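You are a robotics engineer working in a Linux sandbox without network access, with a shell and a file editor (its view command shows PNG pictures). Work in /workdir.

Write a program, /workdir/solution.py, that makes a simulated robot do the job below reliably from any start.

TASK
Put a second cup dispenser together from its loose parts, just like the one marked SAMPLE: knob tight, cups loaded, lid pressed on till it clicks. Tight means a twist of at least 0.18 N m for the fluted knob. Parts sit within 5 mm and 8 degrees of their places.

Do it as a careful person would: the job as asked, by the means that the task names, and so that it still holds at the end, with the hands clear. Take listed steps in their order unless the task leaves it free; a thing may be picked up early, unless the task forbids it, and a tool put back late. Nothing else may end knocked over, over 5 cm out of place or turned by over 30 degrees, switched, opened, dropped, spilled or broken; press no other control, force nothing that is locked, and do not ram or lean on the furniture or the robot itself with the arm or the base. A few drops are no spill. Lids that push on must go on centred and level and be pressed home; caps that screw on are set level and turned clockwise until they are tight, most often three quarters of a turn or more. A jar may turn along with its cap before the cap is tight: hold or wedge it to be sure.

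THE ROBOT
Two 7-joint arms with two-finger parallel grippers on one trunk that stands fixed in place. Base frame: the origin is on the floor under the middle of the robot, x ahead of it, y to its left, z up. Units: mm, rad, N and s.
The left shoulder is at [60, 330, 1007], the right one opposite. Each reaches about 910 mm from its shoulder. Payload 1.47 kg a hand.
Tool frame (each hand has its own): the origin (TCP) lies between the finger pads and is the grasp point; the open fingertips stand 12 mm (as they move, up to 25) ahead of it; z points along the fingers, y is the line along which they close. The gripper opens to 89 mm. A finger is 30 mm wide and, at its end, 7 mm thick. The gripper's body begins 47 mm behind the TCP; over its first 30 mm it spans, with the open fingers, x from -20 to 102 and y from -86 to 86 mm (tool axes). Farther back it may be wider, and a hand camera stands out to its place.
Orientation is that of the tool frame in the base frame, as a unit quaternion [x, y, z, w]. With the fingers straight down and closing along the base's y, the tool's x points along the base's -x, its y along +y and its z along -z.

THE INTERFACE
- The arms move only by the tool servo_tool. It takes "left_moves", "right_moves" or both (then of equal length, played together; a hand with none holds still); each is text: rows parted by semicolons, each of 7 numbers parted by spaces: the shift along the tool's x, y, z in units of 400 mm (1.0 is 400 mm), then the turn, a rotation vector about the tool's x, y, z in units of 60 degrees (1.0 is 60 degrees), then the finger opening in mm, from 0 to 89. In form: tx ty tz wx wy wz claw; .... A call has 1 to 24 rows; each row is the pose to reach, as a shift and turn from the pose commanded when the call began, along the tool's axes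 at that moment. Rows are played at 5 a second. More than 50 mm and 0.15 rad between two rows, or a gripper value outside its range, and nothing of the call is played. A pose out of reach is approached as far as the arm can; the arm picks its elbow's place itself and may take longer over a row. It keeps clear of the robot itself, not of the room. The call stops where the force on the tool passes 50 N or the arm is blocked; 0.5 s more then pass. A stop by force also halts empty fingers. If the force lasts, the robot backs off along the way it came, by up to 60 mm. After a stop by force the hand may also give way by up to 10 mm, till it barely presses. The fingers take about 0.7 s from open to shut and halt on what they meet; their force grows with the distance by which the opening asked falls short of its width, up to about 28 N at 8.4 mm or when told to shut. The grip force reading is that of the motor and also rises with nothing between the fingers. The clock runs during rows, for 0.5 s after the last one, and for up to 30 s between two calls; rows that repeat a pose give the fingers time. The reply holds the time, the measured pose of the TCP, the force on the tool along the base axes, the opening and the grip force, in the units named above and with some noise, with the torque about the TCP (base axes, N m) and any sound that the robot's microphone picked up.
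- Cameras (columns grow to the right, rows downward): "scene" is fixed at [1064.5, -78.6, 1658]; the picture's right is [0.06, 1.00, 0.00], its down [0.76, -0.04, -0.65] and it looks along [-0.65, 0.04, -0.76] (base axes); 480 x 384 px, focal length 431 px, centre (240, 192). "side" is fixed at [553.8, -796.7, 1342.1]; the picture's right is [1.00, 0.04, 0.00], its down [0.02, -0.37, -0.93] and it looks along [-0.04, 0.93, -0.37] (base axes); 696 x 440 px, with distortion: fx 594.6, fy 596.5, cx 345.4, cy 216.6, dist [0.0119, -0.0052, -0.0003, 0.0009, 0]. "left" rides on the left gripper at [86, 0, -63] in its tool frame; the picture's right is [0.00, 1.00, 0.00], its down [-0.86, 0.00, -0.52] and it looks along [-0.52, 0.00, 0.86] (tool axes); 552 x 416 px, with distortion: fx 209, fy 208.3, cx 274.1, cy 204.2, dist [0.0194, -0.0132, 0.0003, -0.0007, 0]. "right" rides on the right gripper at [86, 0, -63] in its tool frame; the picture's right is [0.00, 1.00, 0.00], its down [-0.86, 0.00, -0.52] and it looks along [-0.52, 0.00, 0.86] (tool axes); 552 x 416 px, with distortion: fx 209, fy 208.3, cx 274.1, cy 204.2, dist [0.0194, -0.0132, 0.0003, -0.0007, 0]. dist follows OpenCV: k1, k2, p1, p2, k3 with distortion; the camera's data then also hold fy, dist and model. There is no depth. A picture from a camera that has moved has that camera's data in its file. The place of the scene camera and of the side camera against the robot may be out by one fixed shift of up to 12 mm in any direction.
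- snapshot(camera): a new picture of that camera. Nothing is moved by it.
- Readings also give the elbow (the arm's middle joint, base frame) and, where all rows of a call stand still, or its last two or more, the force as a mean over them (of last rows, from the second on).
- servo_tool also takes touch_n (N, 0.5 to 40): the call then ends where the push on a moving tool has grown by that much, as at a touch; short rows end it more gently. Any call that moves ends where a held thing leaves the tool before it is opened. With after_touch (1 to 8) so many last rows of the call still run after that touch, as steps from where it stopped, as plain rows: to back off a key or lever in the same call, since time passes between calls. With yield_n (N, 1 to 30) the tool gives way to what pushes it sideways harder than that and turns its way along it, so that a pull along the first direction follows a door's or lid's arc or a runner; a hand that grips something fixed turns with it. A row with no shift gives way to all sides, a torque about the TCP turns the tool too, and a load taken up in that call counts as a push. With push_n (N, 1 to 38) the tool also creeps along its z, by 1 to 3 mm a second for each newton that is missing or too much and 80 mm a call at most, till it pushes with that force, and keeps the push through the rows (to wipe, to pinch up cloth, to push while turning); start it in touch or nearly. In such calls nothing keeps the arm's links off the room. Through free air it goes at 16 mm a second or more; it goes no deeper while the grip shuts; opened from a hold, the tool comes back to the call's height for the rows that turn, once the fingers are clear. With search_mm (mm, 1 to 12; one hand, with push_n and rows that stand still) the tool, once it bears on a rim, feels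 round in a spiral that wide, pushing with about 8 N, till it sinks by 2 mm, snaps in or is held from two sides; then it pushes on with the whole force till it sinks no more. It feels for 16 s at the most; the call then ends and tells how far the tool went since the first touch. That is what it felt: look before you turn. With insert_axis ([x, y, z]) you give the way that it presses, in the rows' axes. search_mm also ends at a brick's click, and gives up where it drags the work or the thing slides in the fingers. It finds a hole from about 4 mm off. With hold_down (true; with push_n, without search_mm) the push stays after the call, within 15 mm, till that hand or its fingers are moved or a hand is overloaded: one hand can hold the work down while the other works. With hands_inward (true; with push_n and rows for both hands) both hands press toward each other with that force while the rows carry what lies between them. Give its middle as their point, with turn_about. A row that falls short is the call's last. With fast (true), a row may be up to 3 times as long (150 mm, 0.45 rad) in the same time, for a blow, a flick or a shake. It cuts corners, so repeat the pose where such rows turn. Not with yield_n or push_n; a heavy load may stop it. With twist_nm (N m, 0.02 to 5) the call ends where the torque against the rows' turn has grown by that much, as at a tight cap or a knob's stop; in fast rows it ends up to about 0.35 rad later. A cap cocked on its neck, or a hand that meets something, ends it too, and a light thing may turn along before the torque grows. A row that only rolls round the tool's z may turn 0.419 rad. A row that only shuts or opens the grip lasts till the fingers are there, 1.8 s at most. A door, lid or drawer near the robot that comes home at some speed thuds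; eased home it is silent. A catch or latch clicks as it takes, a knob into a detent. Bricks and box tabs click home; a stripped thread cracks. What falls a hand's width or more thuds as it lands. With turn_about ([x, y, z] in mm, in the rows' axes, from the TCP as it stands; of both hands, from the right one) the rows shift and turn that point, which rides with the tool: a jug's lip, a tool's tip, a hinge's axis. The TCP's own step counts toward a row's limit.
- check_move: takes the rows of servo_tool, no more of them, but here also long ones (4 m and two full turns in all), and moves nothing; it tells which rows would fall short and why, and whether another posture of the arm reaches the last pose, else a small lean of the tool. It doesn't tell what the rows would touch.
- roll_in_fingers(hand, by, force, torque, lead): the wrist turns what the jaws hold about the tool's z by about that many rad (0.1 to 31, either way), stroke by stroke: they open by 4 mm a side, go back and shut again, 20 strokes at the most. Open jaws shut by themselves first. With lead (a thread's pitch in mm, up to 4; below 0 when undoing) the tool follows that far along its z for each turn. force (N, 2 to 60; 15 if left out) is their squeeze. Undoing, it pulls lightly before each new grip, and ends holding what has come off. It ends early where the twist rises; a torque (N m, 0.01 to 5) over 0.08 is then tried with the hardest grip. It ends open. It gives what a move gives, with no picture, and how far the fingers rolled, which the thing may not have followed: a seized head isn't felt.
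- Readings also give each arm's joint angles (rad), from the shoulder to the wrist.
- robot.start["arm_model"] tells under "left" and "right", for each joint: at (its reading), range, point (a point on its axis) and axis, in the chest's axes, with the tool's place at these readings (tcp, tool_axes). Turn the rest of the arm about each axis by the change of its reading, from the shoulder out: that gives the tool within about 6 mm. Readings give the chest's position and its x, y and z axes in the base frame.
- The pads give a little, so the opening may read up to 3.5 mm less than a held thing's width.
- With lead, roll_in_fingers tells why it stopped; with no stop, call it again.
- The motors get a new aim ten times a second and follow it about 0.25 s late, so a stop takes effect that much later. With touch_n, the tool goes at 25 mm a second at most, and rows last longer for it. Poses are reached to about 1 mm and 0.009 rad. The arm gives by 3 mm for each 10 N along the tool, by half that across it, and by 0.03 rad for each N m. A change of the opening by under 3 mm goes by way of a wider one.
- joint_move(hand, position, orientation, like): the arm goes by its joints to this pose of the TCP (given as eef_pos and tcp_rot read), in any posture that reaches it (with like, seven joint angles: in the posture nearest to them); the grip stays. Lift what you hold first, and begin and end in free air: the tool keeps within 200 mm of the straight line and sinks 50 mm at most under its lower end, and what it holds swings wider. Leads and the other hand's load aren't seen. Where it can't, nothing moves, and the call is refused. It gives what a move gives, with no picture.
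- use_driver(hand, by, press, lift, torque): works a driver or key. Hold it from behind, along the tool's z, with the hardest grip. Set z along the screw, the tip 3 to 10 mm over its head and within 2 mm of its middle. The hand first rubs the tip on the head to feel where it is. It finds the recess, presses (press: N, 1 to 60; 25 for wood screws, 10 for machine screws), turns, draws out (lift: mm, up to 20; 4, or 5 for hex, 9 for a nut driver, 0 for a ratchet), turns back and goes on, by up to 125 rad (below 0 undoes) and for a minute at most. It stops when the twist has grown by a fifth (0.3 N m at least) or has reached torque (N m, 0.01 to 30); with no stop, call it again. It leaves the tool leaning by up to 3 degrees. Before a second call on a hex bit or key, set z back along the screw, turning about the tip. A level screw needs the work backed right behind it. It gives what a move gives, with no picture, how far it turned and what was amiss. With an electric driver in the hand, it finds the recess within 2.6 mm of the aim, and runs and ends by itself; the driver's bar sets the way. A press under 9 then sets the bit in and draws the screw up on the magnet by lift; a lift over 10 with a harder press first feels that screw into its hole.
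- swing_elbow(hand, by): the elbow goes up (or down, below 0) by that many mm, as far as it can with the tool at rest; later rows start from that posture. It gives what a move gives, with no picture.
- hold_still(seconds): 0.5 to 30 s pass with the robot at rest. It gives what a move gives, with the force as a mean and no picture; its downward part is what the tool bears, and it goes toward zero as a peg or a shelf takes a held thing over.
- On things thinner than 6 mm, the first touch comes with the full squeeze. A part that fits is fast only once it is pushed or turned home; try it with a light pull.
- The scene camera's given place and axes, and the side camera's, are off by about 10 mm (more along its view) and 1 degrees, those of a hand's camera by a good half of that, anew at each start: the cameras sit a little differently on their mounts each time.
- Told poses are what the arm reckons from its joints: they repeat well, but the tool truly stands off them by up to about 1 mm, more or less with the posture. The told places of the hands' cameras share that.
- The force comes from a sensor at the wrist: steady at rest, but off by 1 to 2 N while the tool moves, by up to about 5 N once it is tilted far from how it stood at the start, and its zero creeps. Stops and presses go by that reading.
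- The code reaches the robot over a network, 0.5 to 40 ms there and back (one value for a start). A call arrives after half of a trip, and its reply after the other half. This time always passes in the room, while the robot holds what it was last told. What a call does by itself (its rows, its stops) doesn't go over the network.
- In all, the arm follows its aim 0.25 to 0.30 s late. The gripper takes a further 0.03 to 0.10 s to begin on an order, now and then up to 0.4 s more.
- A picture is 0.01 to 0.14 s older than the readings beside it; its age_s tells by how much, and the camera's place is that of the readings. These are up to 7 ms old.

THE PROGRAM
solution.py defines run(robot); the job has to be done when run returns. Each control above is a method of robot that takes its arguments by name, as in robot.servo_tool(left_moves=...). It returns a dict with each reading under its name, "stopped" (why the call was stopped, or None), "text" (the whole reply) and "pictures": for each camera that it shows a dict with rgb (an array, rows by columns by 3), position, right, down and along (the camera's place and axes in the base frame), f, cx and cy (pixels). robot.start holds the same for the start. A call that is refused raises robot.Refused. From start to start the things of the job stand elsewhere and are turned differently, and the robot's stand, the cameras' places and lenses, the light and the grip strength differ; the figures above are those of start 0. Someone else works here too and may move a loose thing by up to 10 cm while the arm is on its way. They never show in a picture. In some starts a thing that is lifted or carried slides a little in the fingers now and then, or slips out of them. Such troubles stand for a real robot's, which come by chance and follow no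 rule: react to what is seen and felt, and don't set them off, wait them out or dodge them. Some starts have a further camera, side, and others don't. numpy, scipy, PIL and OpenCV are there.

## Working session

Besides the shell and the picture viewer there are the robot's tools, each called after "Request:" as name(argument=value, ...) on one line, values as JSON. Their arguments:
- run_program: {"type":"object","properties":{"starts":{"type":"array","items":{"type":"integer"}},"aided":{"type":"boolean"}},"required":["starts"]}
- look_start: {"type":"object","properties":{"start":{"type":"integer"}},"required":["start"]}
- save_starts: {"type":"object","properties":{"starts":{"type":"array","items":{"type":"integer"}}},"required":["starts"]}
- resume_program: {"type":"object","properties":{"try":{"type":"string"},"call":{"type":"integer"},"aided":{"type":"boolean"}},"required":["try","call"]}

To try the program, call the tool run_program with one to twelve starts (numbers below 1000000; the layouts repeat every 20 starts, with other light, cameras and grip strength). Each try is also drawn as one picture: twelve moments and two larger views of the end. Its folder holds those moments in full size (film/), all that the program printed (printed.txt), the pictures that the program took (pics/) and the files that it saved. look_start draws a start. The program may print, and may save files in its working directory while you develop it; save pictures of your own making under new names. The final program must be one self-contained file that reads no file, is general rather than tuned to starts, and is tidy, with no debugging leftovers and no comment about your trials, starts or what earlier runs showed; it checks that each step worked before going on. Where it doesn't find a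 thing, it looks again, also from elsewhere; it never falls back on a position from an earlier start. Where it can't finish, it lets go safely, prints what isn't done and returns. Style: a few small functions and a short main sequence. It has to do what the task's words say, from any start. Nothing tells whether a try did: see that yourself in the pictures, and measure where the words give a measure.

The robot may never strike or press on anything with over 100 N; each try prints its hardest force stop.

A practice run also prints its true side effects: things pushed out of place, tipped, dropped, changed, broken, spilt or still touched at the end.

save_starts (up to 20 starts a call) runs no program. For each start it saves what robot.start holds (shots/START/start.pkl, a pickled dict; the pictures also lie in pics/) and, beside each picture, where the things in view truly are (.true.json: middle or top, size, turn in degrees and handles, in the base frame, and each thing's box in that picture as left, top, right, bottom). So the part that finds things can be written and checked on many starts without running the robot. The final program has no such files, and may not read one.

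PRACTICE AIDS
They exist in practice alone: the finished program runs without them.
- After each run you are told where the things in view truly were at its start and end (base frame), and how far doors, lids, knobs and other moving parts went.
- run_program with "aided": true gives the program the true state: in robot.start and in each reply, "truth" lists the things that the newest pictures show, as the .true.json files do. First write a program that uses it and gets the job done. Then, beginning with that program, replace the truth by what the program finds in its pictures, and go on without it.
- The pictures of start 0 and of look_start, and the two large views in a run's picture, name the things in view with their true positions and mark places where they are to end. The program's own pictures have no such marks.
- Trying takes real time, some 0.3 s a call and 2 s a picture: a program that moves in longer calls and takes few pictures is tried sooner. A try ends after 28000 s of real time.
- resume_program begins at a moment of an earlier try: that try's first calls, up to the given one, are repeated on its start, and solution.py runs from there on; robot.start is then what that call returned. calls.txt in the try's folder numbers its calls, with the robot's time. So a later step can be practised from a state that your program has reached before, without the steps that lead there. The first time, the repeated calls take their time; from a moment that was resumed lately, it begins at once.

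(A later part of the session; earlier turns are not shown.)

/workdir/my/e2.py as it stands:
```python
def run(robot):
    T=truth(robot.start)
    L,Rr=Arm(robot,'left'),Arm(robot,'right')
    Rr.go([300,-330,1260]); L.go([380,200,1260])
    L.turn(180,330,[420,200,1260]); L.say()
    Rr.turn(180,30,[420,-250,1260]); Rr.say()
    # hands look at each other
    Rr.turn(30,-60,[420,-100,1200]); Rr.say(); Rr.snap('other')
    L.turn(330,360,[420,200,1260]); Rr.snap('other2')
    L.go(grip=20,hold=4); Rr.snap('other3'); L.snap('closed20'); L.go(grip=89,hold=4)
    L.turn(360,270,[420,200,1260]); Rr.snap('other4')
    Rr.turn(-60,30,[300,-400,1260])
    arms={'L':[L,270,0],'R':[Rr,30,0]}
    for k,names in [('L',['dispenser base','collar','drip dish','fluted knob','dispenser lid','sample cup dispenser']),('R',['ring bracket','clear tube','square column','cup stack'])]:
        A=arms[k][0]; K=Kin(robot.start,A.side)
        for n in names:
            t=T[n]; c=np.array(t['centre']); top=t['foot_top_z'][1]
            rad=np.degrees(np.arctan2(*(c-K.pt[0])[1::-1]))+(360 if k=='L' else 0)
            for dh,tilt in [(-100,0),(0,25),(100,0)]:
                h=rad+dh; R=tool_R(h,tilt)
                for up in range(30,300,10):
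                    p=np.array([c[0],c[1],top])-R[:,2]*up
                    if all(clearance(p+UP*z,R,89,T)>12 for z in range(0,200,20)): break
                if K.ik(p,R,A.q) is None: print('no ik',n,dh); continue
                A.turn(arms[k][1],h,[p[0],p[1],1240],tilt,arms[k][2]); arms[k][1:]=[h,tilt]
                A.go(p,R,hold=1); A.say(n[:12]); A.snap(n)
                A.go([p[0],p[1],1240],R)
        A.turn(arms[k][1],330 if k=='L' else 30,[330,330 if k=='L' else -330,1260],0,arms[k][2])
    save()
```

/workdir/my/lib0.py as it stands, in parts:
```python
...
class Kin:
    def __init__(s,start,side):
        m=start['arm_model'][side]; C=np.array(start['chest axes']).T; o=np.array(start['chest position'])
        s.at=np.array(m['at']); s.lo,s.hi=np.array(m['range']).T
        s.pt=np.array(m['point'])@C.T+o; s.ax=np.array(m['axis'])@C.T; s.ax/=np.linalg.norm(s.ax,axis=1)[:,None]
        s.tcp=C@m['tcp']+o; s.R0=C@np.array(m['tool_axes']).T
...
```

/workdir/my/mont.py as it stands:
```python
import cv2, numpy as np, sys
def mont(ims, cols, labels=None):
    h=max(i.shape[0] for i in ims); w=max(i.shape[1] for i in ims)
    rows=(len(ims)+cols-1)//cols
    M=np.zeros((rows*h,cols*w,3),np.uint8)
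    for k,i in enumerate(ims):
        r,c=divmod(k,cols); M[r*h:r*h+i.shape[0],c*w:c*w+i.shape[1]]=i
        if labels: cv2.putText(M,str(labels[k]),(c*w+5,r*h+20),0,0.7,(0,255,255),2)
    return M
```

View /workdir/my/a.png

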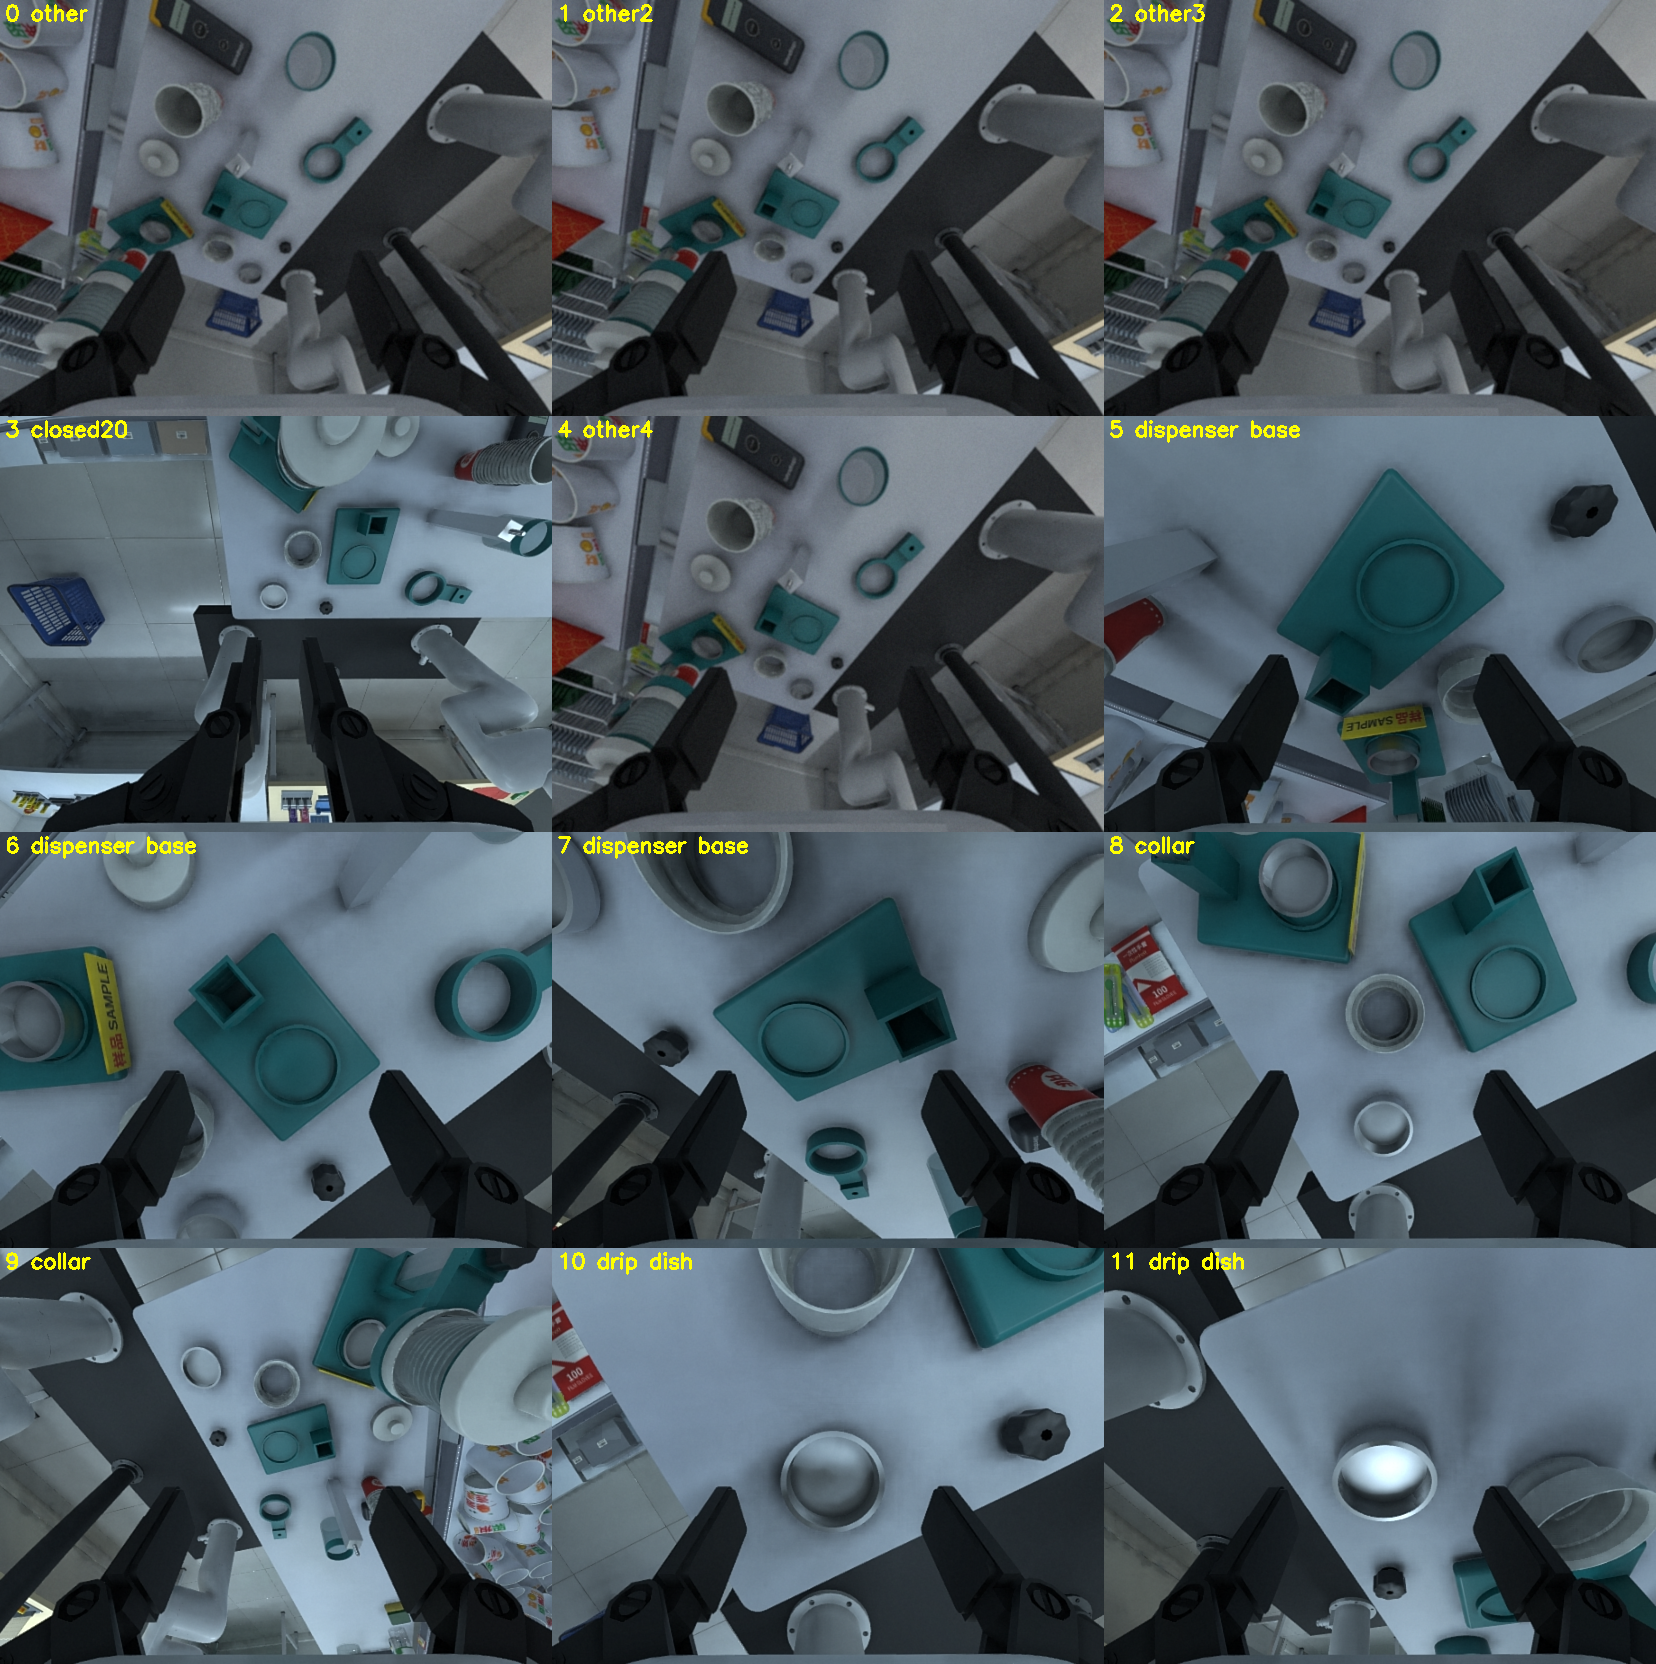

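View /workdir/my/b.png

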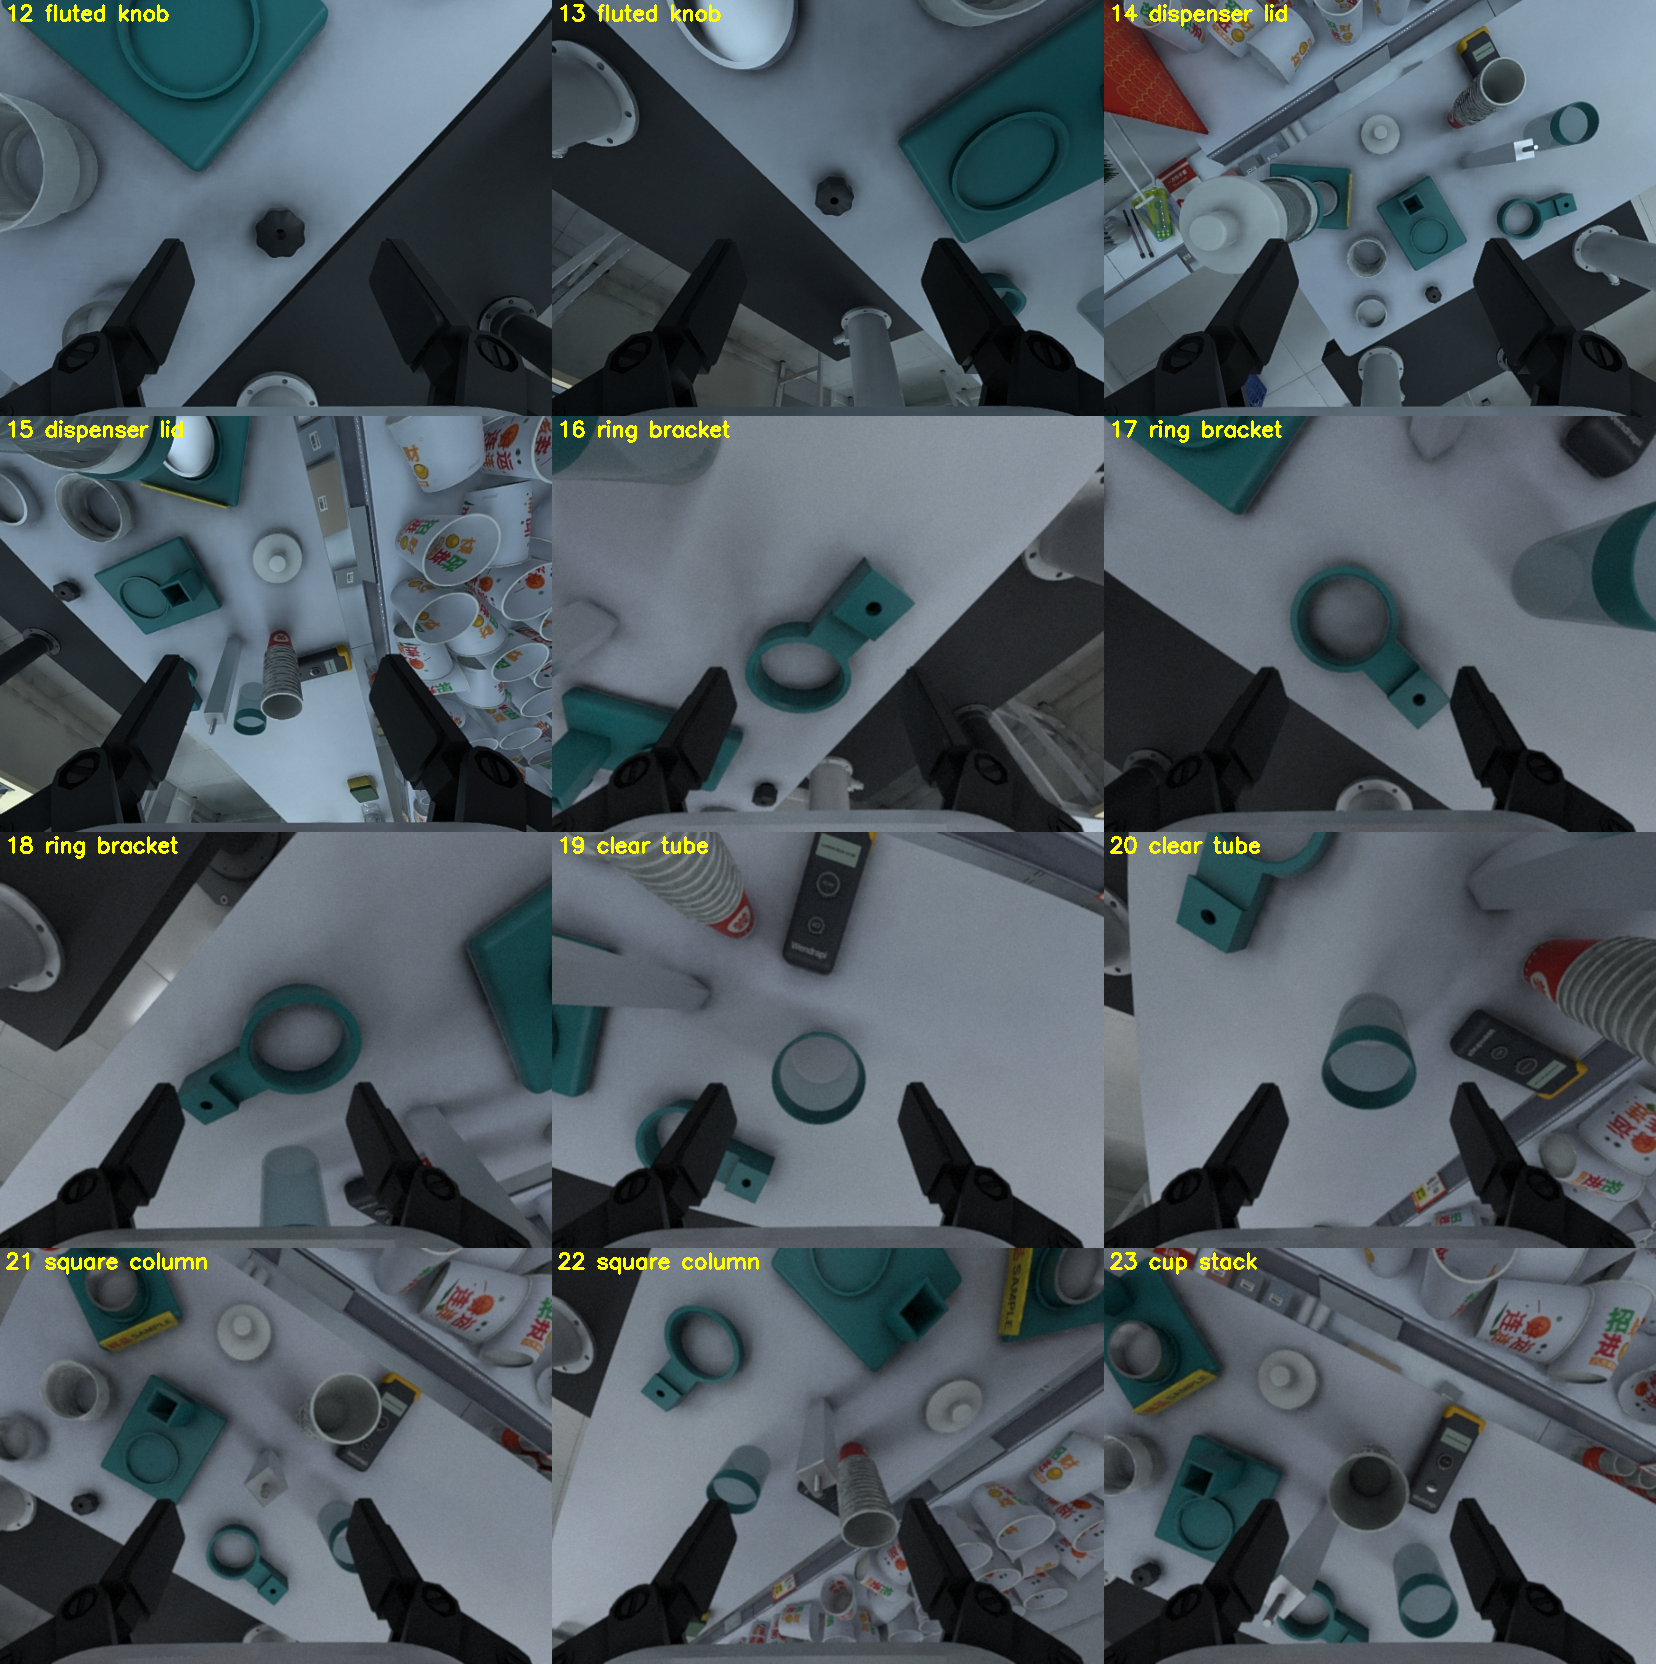

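```bash
cd /workdir && cat >> my/mont.py <<'E'
def crop(im,cx,cy,r,size=480,gain=True):
    M=np.array([[size/(2*r),0,size/2-cx*size/(2*r)],[0,size/(2*r),size/2-cy*size/(2*r)]])
    o=cv2.warpAffine(im,M,(size,size),flags=cv2.INTER_CUBIC)
    if gain: o=np.clip(255*(o/max(1,np.percentile(o,99)))**0.8,0,255).astype(np.uint8)
    return o
E
python3 - <<'E'
import sys; sys.path.insert(0,'my')
from mont import *
import pickle
L=pickle.load(open('runs/004_start14/log.pkl','rb'))
ims=[l['pic']['rgb'][:,:,::-1].copy() for l in L]
S=[(6,225,160,55),(7,360,185,60),(8,280,180,50),(11,470,270,80),(12,30,160,90),(10,280,40,80),(10,485,185,45),(16,310,190,60),(21,243,85,40),(22,265,200,60),(23,175,340,55),(11,280,225,65)]
cv2.imwrite('my/a.png',mont([crop(ims[i],x,y,r,400) for i,x,y,r in S],4))
E
```

```text
(no output)
```

View /workdir/my/a.png

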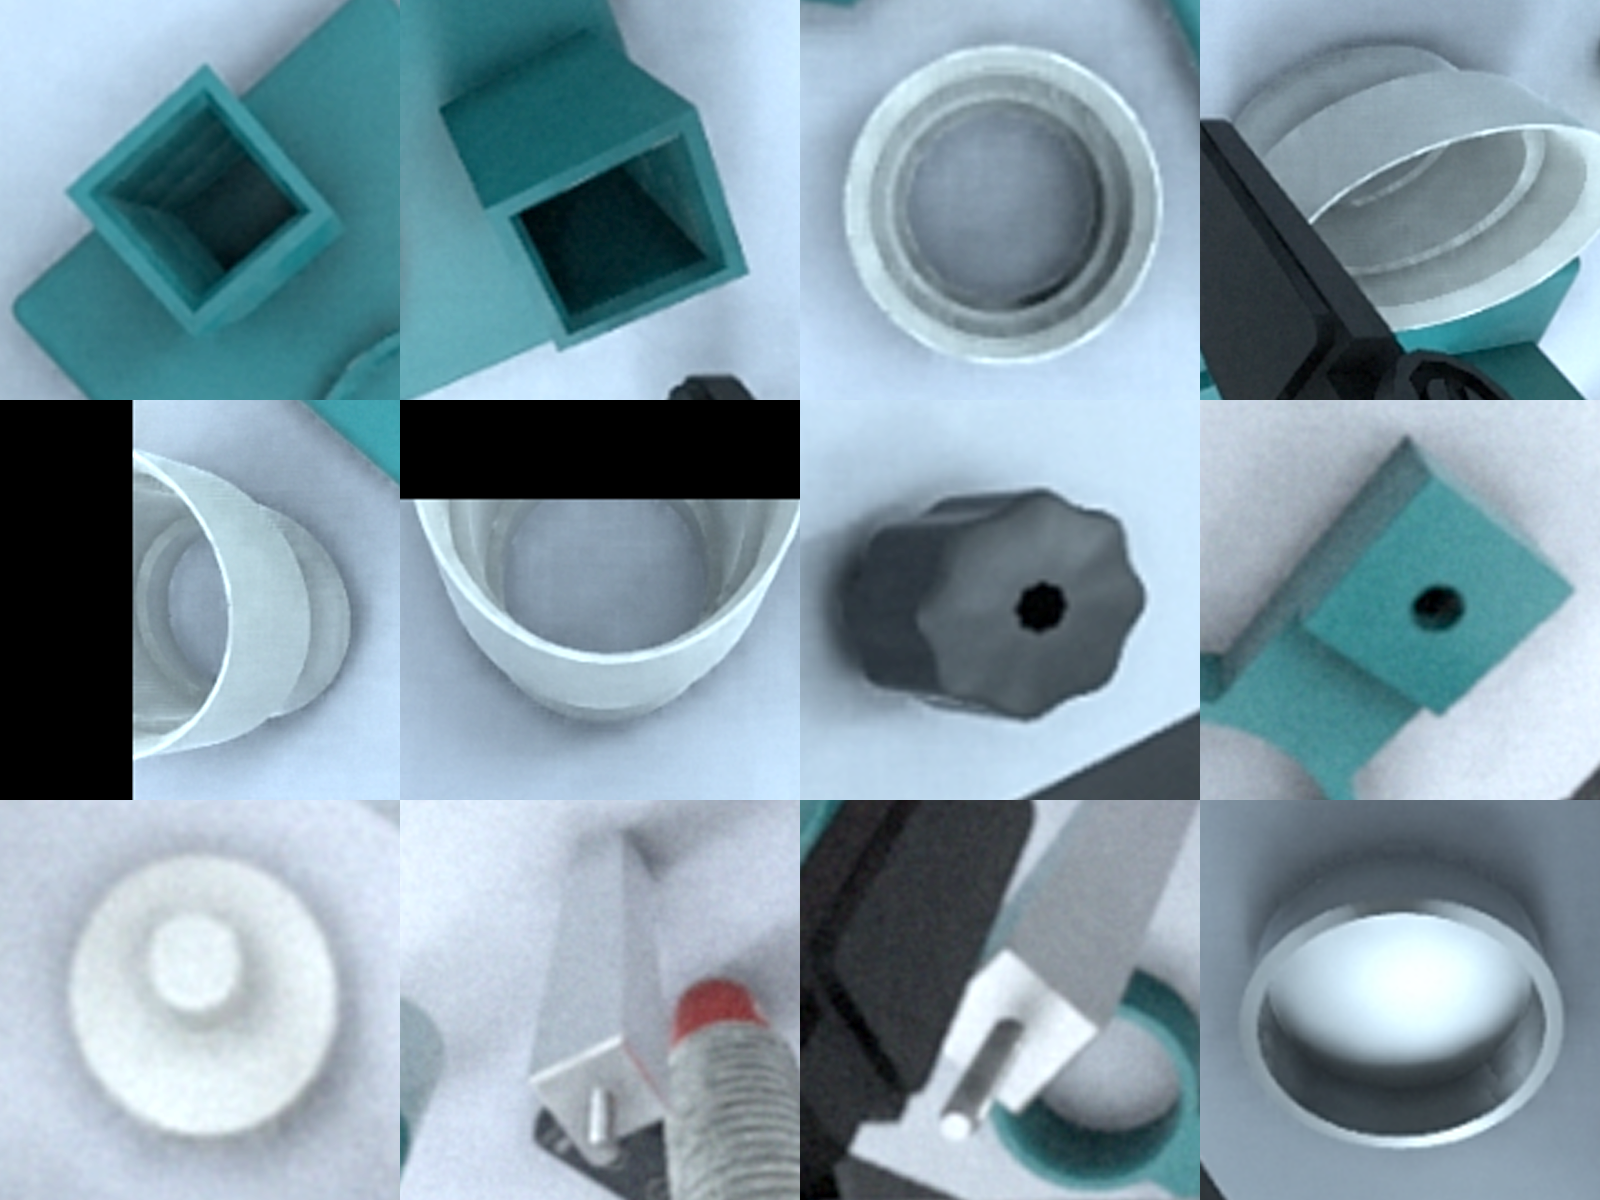

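```bash
cd /workdir && cat > my/dimfit.py <<'E'
import numpy as np, cv2, pickle, sys
sys.path.insert(0,'/workdir/my')
from mont import *
from scipy.spatial.transform import Rotation as Rot
from scipy.optimize import least_squares
from scipy.ndimage import map_coordinates
def shapes(d):
    C=lambda r,z0,z1,x=0:('c',x,r,r,z0,z1)
    B=lambda x,hx,hy,z0,z1:('b',x,hx,hy,z0,z1)
    return {
    'dispenser base':[B(d['px'],d['phx'],d['phy'],3,d['pz']-2),C(d['rr'],d['pz'],d['rz']),C(d['ri'],d['rz'],d['rz']),B(d['sx'],d['sh'],d['sh'],d['pz'],d['sz']),B(d['sx'],d['si'],d['si'],d['sz'],d['sz'])],
    'ring bracket':[C(d['br'],0,d['bz']),C(d['bi'],d['bz'],d['bz']),B(d['bx'],d['bh'],d['bh'],0,d['bt']),C(d['bo'],d['bt'],d['bt'],d['bx']),B(46,14,d['nh'],0,d['bz'])],
    'collar':[C(d['cl'],0,d['cz']),C(d['cr'],d['cz'],d['ct']),C(d['ci'],d['ct'],d['ct'])],
    'drip dish':[C(d['dr'],0,d['dz']),C(d['di'],d['dz'],d['dz'])],
    'fluted knob':[C(d['kr'],3,d['kz']),C(d['ki'],d['kz2'],d['kz2'])],
    'dispenser lid':[C(d['lr'],0,d['lz']),C(d['lk'],d['lz'],d['lt'])],
    'clear tube':[C(d['tr'],0,d['tb']),C(d['tr2'],d['tb'],d['tz']),C(d['ti'],d['tz'],d['tz'])],
    'square column':[B(0,d['qh'],d['qh'],0,d['qz']),C(d['qr'],d['qz'],d['qt'])],
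    'cup stack':[C(d['ul'],0,0.01),C(d['ur'],d['uz'],d['ut']),C(d['ui'],d['ut'],d['ut'])]}
D0=dict(px=15,phx=70,phy=55,pz=16,rr=33,rz=20,ri=30,sx=65,sh=15,sz=61,si=13,br=36,bz=16,bi=30,bx=72,bh=15,bt=24,bo=3.5,nh=13,cl=29,cz=17,cr=33.5,ct=35,ci=32,dr=29,dz=18,di=26,kr=13,kz=16,kz2=17,ki=3,lr=33,lz=15,lk=10,lt=30,tr=29,tb=58,tr2=29,tz=75,ti=27,qh=11,qz=142,qr=3,qt=162,ul=17,ur=25,uz=50,ut=136,ui=23)
def edges(sh,eye):
    P=[];T=[]
    for k,x,a,b,z0,z1 in sh:
        if k=='c':
            t=np.linspace(0,2*np.pi,40 if a>12 else 12,endpoint=False)
            for z in ([z1] if z1-z0<0.1 else [z0,z1]):
                P.append(np.c_[x+a*np.cos(t),a*np.sin(t),z+0*t]); T.append(np.c_[-np.sin(t),np.cos(t),0*t])
            if z1-z0>0.1:
                d=np.hypot(eye[0]-x,eye[1]); t0=np.arctan2(eye[1],eye[0]-x); dt=np.arccos(min(1,a/d))
                z=np.linspace(z0,z1,7)[1:-1]
                for t in(t0-dt,t0+dt):
                    P.append(np.c_[x+a*np.cos(t)+0*z,a*np.sin(t)+0*z,z]); T.append(np.tile([0,0,1.],(5,1)))
        else:
            u=np.linspace(-.8,.8,8); o=np.ones(8)
            for z in ([z1] if z1-z0<0.1 else [z0,z1]):
                for s in(-1,1):
                    P+= [np.c_[x+a*u,s*b*o,z*o],np.c_[x+s*a*o,b*u,z*o]]; T+=[np.c_[o,0*o,0*o],np.c_[0*o,o,0*o]]
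            if z1-z0>20:
                for s in(-1,1):
                    for s2 in(-1,1):
                        P.append(np.c_[x+s*a*o,s2*b*o,(z0+z1)/2+u*(z1-z0)/2]); T.append(np.c_[0*o,0*o,o])
    return np.vstack(P),np.vstack(T)
def hidden(sh,P,eye,m=0.4):
    H=np.zeros(len(P),bool); d=eye-P; d=np.where(np.abs(d)<1e-9,1e-9,d)
    for k,x,a,b,z0,z1 in sh:
        if z1-z0<0.1: continue
        Q=P-[x,0,0]
        tz=np.sort([(z0+m-Q[:,2])/d[:,2],(z1-m-Q[:,2])/d[:,2]],0); lo,hi=np.maximum(tz[0],0),np.minimum(tz[1],1)
        if k=='c':
            A=(d[:,:2]**2).sum(1); Bq=(Q[:,:2]*d[:,:2]).sum(1); Cq=(Q[:,:2]**2).sum(1)-(a-m)**2
            s=np.sqrt(np.maximum(Bq**2-A*Cq,0)); lo=np.maximum(lo,(-Bq-s)/A); hi=np.minimum(hi,(-Bq+s)/A)
        else:
            for i,h in((0,a-m),(1,b-m)):
                t=np.sort([(-h-Q[:,i])/d[:,i],(h-Q[:,i])/d[:,i]],0); lo=np.maximum(lo,t[0]); hi=np.minimum(hi,t[1])
        H|=hi>lo
    return H
def Rz(a): c,s=np.cos(a),np.sin(a); return np.array([[c,-s,0],[s,c,0],[0,0,1]])
class V:
    def __init__(s,l):
        p=l['pic']; s.side=l['cam']; s.K=np.array([[p['f'],0,p['cx']],[0,p['fy'],p['cy']],[0,0,1]]); s.dist=p['dist']
        s.rgb=p['rgb']; s.R0=np.c_[p['right'],p['down'],p['along']]; s.p0=p['position']
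        f=np.log(cv2.GaussianBlur(s.rgb.astype(np.float32),(0,0),0.6)+25); m=f.mean(2,keepdims=True); s.f=m+2*(f-m)
        s.f=cv2.GaussianBlur(s.rgb.astype(np.float32),(0,0),0.6)/100
        dark=(cv2.GaussianBlur(s.rgb,(0,0),1).max(2)<45).astype(np.uint8); dark[:225]=0; dark[392:]=1
        n,lab=cv2.connectedComponents(dark); s.mask=cv2.dilate((lab==lab[-1,276]).astype(np.uint8),np.ones((9,9)))>0
    def cam(s,c): return s.p0+s.R0@c[:3], s.R0@Rot.from_rotvec(c[3:]/200).as_matrix()
    def proj(s,P,c):
        p,R=s.cam(c); Q=(P-p)@R; z=np.maximum(Q[:,2],1); x,y=Q[:,0]/z,Q[:,1]/z; r=np.minimum(x*x+y*y,3); k1,k2,p1,p2,_=s.dist; g=1+k1*r+k2*r*r
        return np.c_[s.K[0,0]*(x*g+2*p1*x*y+p2*(r+2*x*x))+s.K[0,2],s.K[1,1]*(y*g+p1*(r+2*y*y)+2*p2*x*y)+s.K[1,2]]
if __name__=='__main__':
    L=pickle.load(open('runs/004_start14/log.pkl','rb'))
    views=[V(l) for l in L[4:]]
    T={t['name']:t for t in __import__('json').load(open('shots/14/pics/000_left.true.json'))['things']}
    names=list(shapes(D0)); keys=list(D0)
    poses=[]
    for n in names:
        t=T[n]; a=np.radians(t['yaw']+90); off={'dispenser base':15,'ring bracket':25.5}.get(n,0)
        poses.append([t['centre'][0]-off*np.cos(a),t['centre'][1]-off*np.sin(a),a*50])
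    x0=np.r_[np.zeros(12),np.ravel(poses),[D0[k] for k in keys]]
    sig=np.r_[np.full(12,6.),np.full(3*len(names),1.),np.full(len(keys),3.)]
    x=x0.copy()
    def unpack(x): return {'left':x[:6],'right':x[6:12]},x[12:12+3*len(names)].reshape(-1,3),shapes(dict(zip(keys,x[12+3*len(names):])))
    def world(v,i,cams,ps,S):
        R=Rz(ps[i,2]/50); o=np.r_[ps[i,:2],900]; eye=v.cam(cams[v.side])[0]
        P,Tg=edges(S[names[i]],R.T@(eye-o)); return P@R.T+o,Tg@R.T,eye
    for it,rad in enumerate([14,10,7,5,4,3,3,2,2]):
        cams,ps,S=unpack(x); M=[]
        for v in views:
            for i,n in enumerate(names):
                if it<3 and n not in('dispenser base','ring bracket','fluted knob','clear tube'): continue
                P,Tg,eye=world(v,i,cams,ps,S)
                ok=np.ones(len(P),bool)
                for j,m in enumerate(names):
                    R=Rz(ps[j,2]/50); o=np.r_[ps[j,:2],900]; ok&=~hidden(S[m],(P-o)@R,(eye-o)@R)
                ok&=~hidden([('c',0,45,45,0,262)],P-[530,165,900],eye-[530,165,900])
                u=v.proj(P,cams[v.side]); t=v.proj(P+Tg*.1,cams[v.side])-u; nrm=np.c_[-t[:,1],t[:,0]]/(np.linalg.norm(t,axis=1)[:,None]+1e-9)
                ok&=(u[:,0]>8)&(u[:,0]<544)&(u[:,1]>8)&(u[:,1]<400)&(np.linalg.norm(P-eye,axis=1)<330)
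                ok[ok]&=~v.mask[u[ok,1].astype(int),u[ok,0].astype(int)]
                if ok.sum()<10: continue
                s=np.arange(-rad-.5,rad+.6,.25); G=(u[ok,None]+nrm[ok,None]*s[None,:,None]).astype(np.float32)
                pr=cv2.remap(v.f,G[...,0],G[...,1],cv2.INTER_CUBIC); g=np.linalg.norm(pr[:,4:]-pr[:,:-4],axis=2); sc=s[2:-2]
                pk=np.zeros_like(g); pk[:,1:-1]=g[:,1:-1]*((g[:,1:-1]>=g[:,2:])&(g[:,1:-1]>=g[:,:-2]))
                b=(pk*np.exp(-(sc/rad)**2*1.5)).argmax(1); st=pk[np.arange(len(b)),b]; w=st/(st+0.08)*(st>0.03)
                M.append((v,i,ok,u[ok]+nrm[ok]*sc[b][:,None],nrm[ok],w))
        def res(x,sel=None):
            cams,ps,S=unpack(x); return [((v.proj(world(v,i,cams,ps,S)[0][ok],cams[v.side])-q)*nr).sum(1) for v,i,ok,q,nr,w in M]
        r0=np.concatenate(res(x)); free=range(12 if it<3 else len(x)); J=np.zeros((len(r0),len(x)))
        for k in free:
            dx=np.zeros(len(x)); dx[k]=.01; J[:,k]=(np.concatenate(res(x+dx))-r0)/.01
        w0=np.concatenate([m[5] for m in M]); dx=np.zeros(len(x))
        for _ in range(10):
            r=r0+J@dx; w=w0/(1+(r/(rad/4))**2)**2*.3
            dx=np.linalg.solve((J.T*w)@J+np.diag(sig**-2),-(J.T*w)@r0-(x-x0)/sig**2)
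        x+=dx; print(it,len(r0),np.median(np.abs(r)).round(2),x[:12].round(1))
    print({k:round(float(a),1) for k,a in zip(keys,x[12+3*len(names):])}); print((x-x0)[12:12+3*len(names)].reshape(-1,3).round(1).tolist())
    cams,ps,S=unpack(x); ims={}
    for v,i,ok,q,nr,w in M:
        im=ims.setdefault(id(v),cv2.resize(v.rgb[:,:,::-1],None,fx=3,fy=3,interpolation=cv2.INTER_CUBIC))
        for a in v.proj(world(v,i,cams,ps,S)[0][ok],cams[v.side]): cv2.circle(im,tuple(int(t) for t in(a*3+1)*8),12,(0,0,255),-1,cv2.LINE_AA,3)
    pickle.dump([ims.get(id(v)) for v in views],open('my/ov.pkl','wb'))
    I=[None]*4+[ims.get(id(v)) for v in views]
    cv2.imwrite('my/a.png',mont([crop(I[i],3*x,3*y,3*r,480) for i,x,y,r in [(6,270,200,110),(7,290,170,120),(16,280,215,95),(8,280,180,50),(11,470,270,80),(21,243,85,40),(22,280,200,100),(20,265,220,70),(11,280,225,65),(10,485,185,45),(23,200,290,100),(17,270,230,95)]],4))
E
time python3 my/dimfit.py
```

```text
0 5472 2.58 [-6.4  7.3  0.6  2.2  4.3  0.3  3.5  0.5 -2.1  0.9  2.1 -0.1]
1 5521 1.81 [-8.3  9.   2.6  2.5  5.4  0.8  4.3  0.5 -2.2  0.8  1.9 -0. ]
2 5536 1.49 [-7.5  9.7  3.5  2.8  4.2  0.8  4.5  0.4 -2.2  0.8  1.7 -0.1]
3 9153 0.78 [-5.6  8.4  4.6  0.8  2.3  0.5  3.8  1.2 -2.7  1.4  2.1  0.4]
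4 9182 0.6 [-5.1  8.1  5.2  0.1  1.7  0.2  3.7  1.4 -2.8  1.5  2.2  0.4]
5 9179 0.51 [-4.9  7.7  5.6 -0.4  1.6  0.2  3.7  1.4 -2.9  1.5  2.2  0.4]
6 9174 0.5 [-4.7  7.6  5.6 -0.7  1.4  0.2  3.7  1.4 -2.9  1.4  2.2  0.4]
7 9172 0.46 [-4.7  7.5  5.6 -0.8  1.4  0.2  3.7  1.5 -2.9  1.5  2.1  0.4]
8 9175 0.47 [-4.8  7.4  5.6 -0.9  1.4  0.1  3.7  1.5 -3.   1.4  2.1  0.4]
{'px': 16.4, 'phx': 69.0, 'phy': 54.6, 'pz': 15.1, 'rr': 32.1, 'rz': 19.3, 'ri': 30.0, 'sx': 66.9, 'sh': 15.3, 'sz': 61.5, 'si': 12.6, 'br': 35.9, 'bz': 17.1, 'bi': 31.4, 'bx': 72.1, 'bh': 15.1, 'bt': 23.0, 'bo': 3.9, 'nh': 15.3, 'cl': 29.1, 'cz': 16.4, 'cr': 32.6, 'ct': 34.7, 'ci': 32.5, 'dr': 29.4, 'dz': 19.0, 'di': 26.3, 'kr': 13.8, 'kz': 17.5, 'kz2': 17.6, 'ki': 3.1, 'lr': 32.7, 'lz': 10.9, 'lk': 10.4, 'lt': 28.3, 'tr': 28.6, 'tb': 58.9, 'tr2': 28.6, 'tz': 74.0, 'ti': 28.2, 'qh': 11.1, 'qz': 143.4, 'qr': 1.9, 'qt': 161.5, 'ul': 16.4, 'ur': 25.0, 'uz': 51.5, 'ut': 135.9, 'ui': 22.9}
[[-2.3, -0.2, -0.1], [-1.3, -0.4, 0.2], [-0.1, -0.2, 0.0], [0.4, -0.2, 0.0], [0.9, -0.7, 0.0], [-0.8, -0.7, 0.0], [-0.9, -0.6, 0.0], [-1.1, -0.1, -0.2], [-1.0, -0.6, -0.0]]
real	0m30.132s
user	0m30.307s
sys	0m0.808s
```

View /workdir/my/a.png

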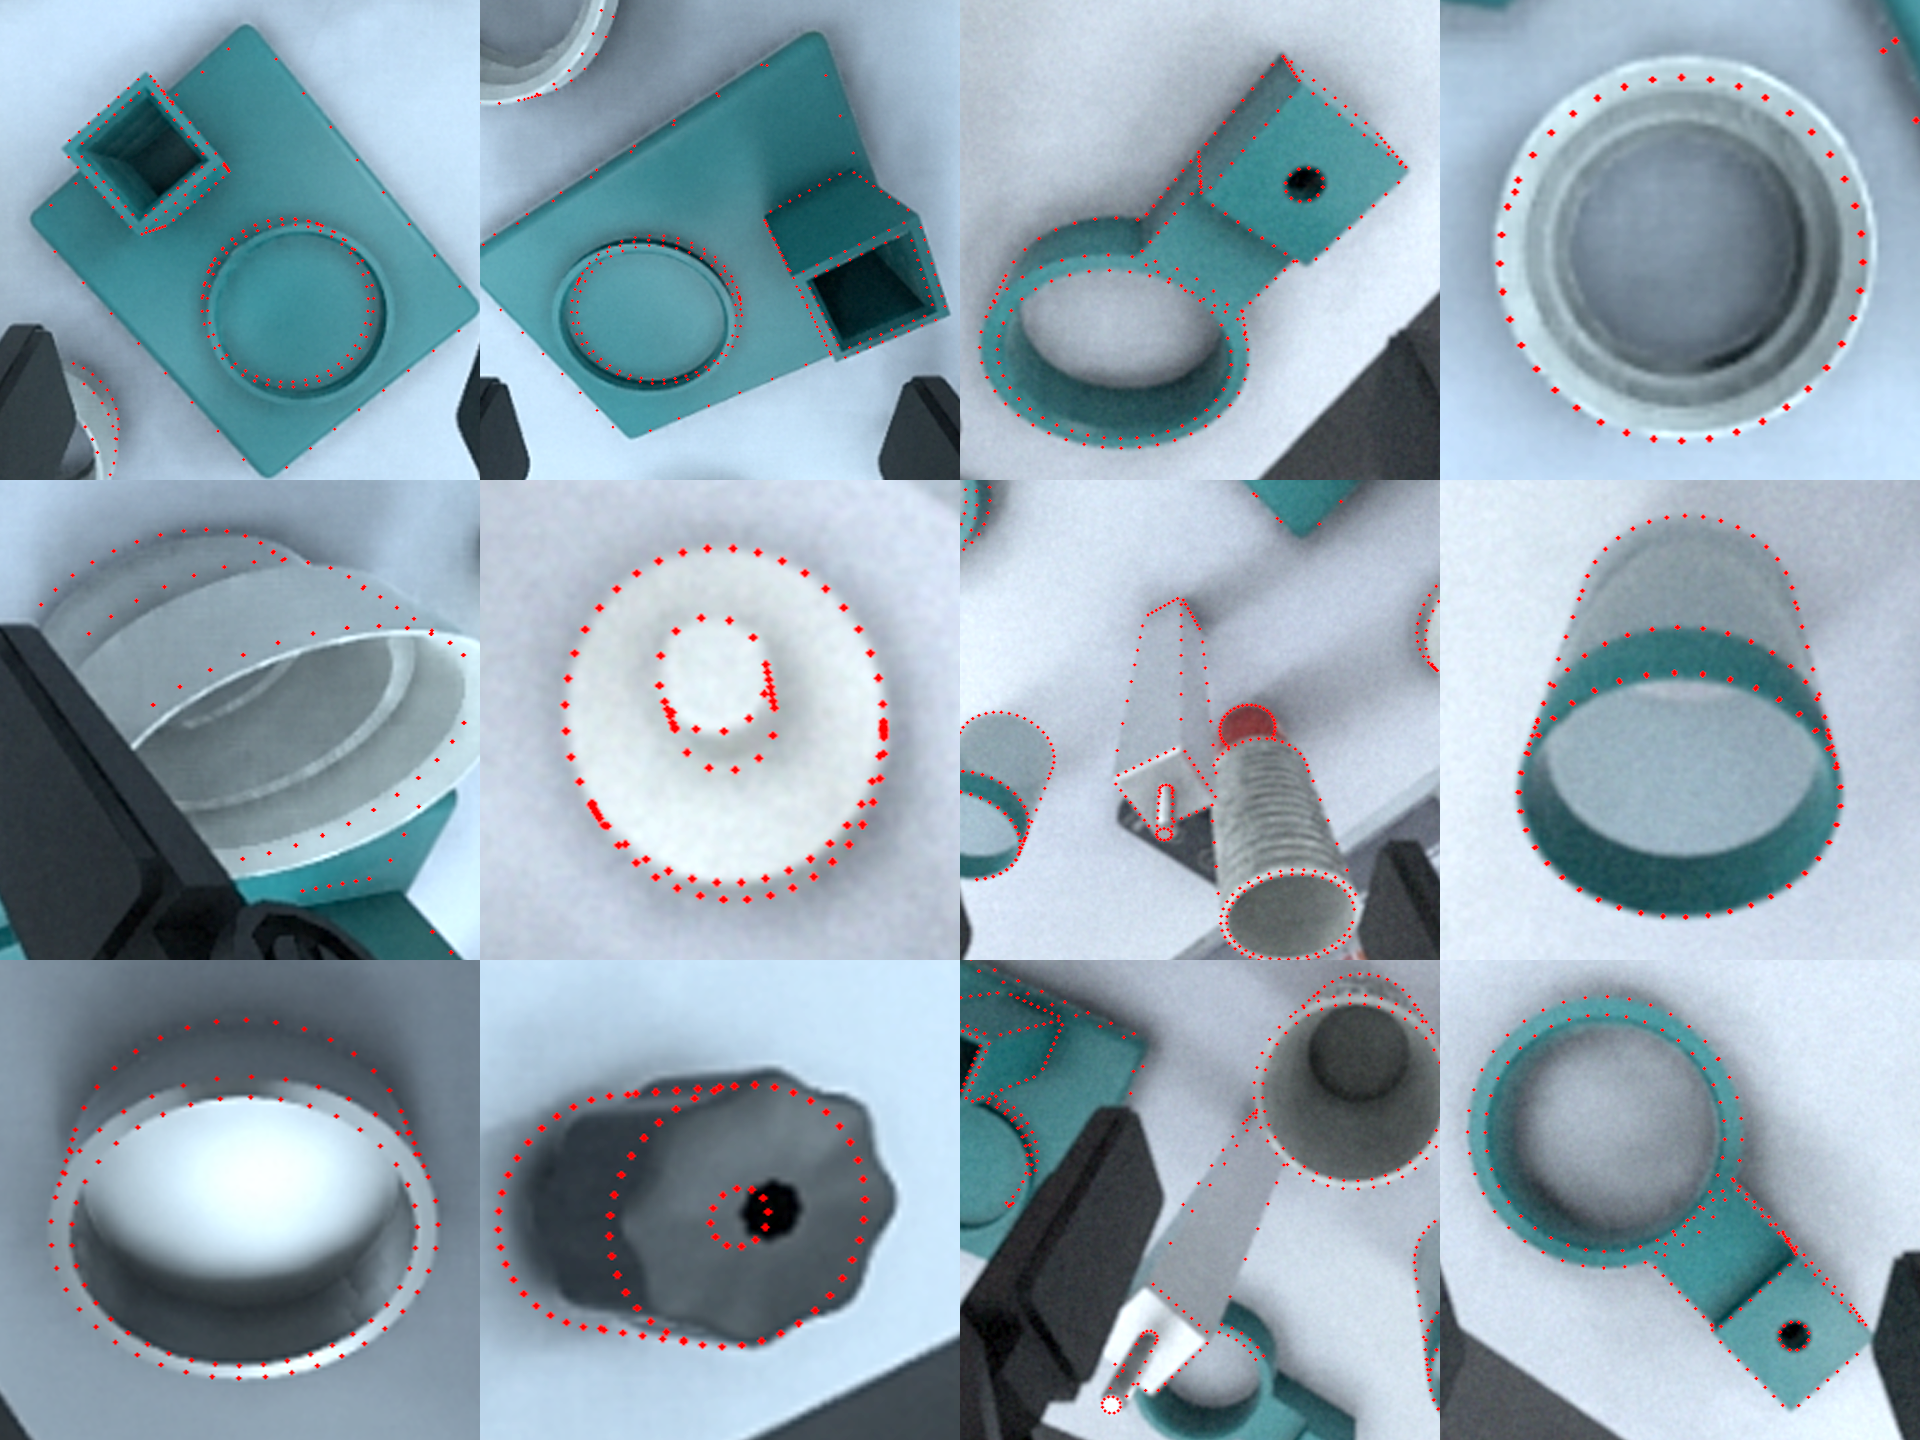

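```bash
cd /workdir && sed -i "s/px=15,phx=70,phy=55,pz=16,rr=33,rz=20,ri=30,sx=65/px=22,phx=70,phy=55,pz=16,rr=33,rz=20,ri=30,sx=72/; s/'dispenser base':15,/'dispenser base':22,/; s/lz=15,lk=10/lz=13,lk=10/; s/\[14,10,7,5,4,3,3,2,2\]/[16,12,9,7,6,5,4,4,3,3,2,2]/; s/nh=13/nh=14/; s/qz=142/qz=143/" my/dimfit.py && python3 my/dimfit.py
```

```text
0 5509 2.24 [-6.4  8.2  4.4  1.3  3.3  1.1  3.7  0.4 -2.   0.8  2.  -0. ]
1 5537 1.45 [-3.8  8.3  6.9  0.1 -0.2  1.1  4.3  0.4 -2.2  0.8  1.8  0. ]
2 5552 1.27 [-2.6  7.6  7.8 -0.8 -1.6  1.1  4.4  0.3 -2.2  0.7  1.7 -0. ]
3 9109 0.65 [-2.8  6.7  8.5 -1.9 -1.2  1.1  3.9  1.2 -2.8  1.2  2.   0.6]
4 9122 0.58 [-2.9  6.6  8.5 -2.  -1.2  1.1  3.8  1.3 -2.8  1.4  2.1  0.6]
5 9131 0.52 [-2.8  6.6  8.5 -2.  -1.2  1.1  3.8  1.3 -2.7  1.4  2.1  0.6]
6 9128 0.49 [-2.8  6.6  8.4 -2.  -1.2  1.1  3.8  1.4 -2.7  1.5  2.2  0.6]
7 9124 0.49 [-2.9  6.5  8.4 -2.1 -1.1  1.1  3.8  1.4 -2.7  1.4  2.2  0.6]
8 9130 0.47 [-3.   6.6  8.3 -2.  -1.   1.   3.7  1.4 -2.7  1.5  2.2  0.5]
9 9125 0.47 [-3.   6.7  8.2 -2.  -1.   1.   3.7  1.5 -2.8  1.5  2.2  0.5]
10 9132 0.42 [-3.1  6.8  8.1 -2.  -0.9  1.   3.7  1.5 -2.8  1.5  2.2  0.4]
11 9128 0.44 [-3.2  6.8  8.  -2.  -0.9  1.   3.7  1.5 -2.9  1.5  2.1  0.4]
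{'px': 22.5, 'phx': 69.5, 'phy': 54.6, 'pz': 15.1, 'rr': 32.8, 'rz': 20.7, 'ri': 32.8, 'sx': 70.8, 'sh': 15.1, 'sz': 61.2, 'si': 12.5, 'br': 35.9, 'bz': 17.2, 'bi': 31.3, 'bx': 72.0, 'bh': 15.2, 'bt': 23.0, 'bo': 4.0, 'nh': 15.3, 'cl': 28.5, 'cz': 17.7, 'cr': 33.4, 'ct': 35.8, 'ci': 33.4, 'dr': 29.0, 'dz': 18.3, 'di': 25.9, 'kr': 13.8, 'kz': 16.6, 'kz2': 17.3, 'ki': 3.0, 'lr': 32.7, 'lz': 10.6, 'lk': 10.5, 'lt': 28.1, 'tr': 28.7, 'tb': 58.9, 'tr2': 28.6, 'tz': 74.0, 'ti': 28.2, 'qh': 10.7, 'qz': 144.6, 'qr': 2.4, 'qt': 161.6, 'ul': 16.3, 'ur': 22.8, 'uz': 50.6, 'ut': 135.9, 'ui': 22.9}
[[0.2, -0.3, -0.2], [-1.2, -0.5, 0.2], [1.1, -0.8, -0.0], [0.7, -0.2, -0.0], [0.7, -0.7, 0.0], [-0.7, -0.7, 0.0], [-1.0, -0.6, 0.0], [-0.4, -0.3, -0.0], [-1.0, -0.6, -0.0]]
```

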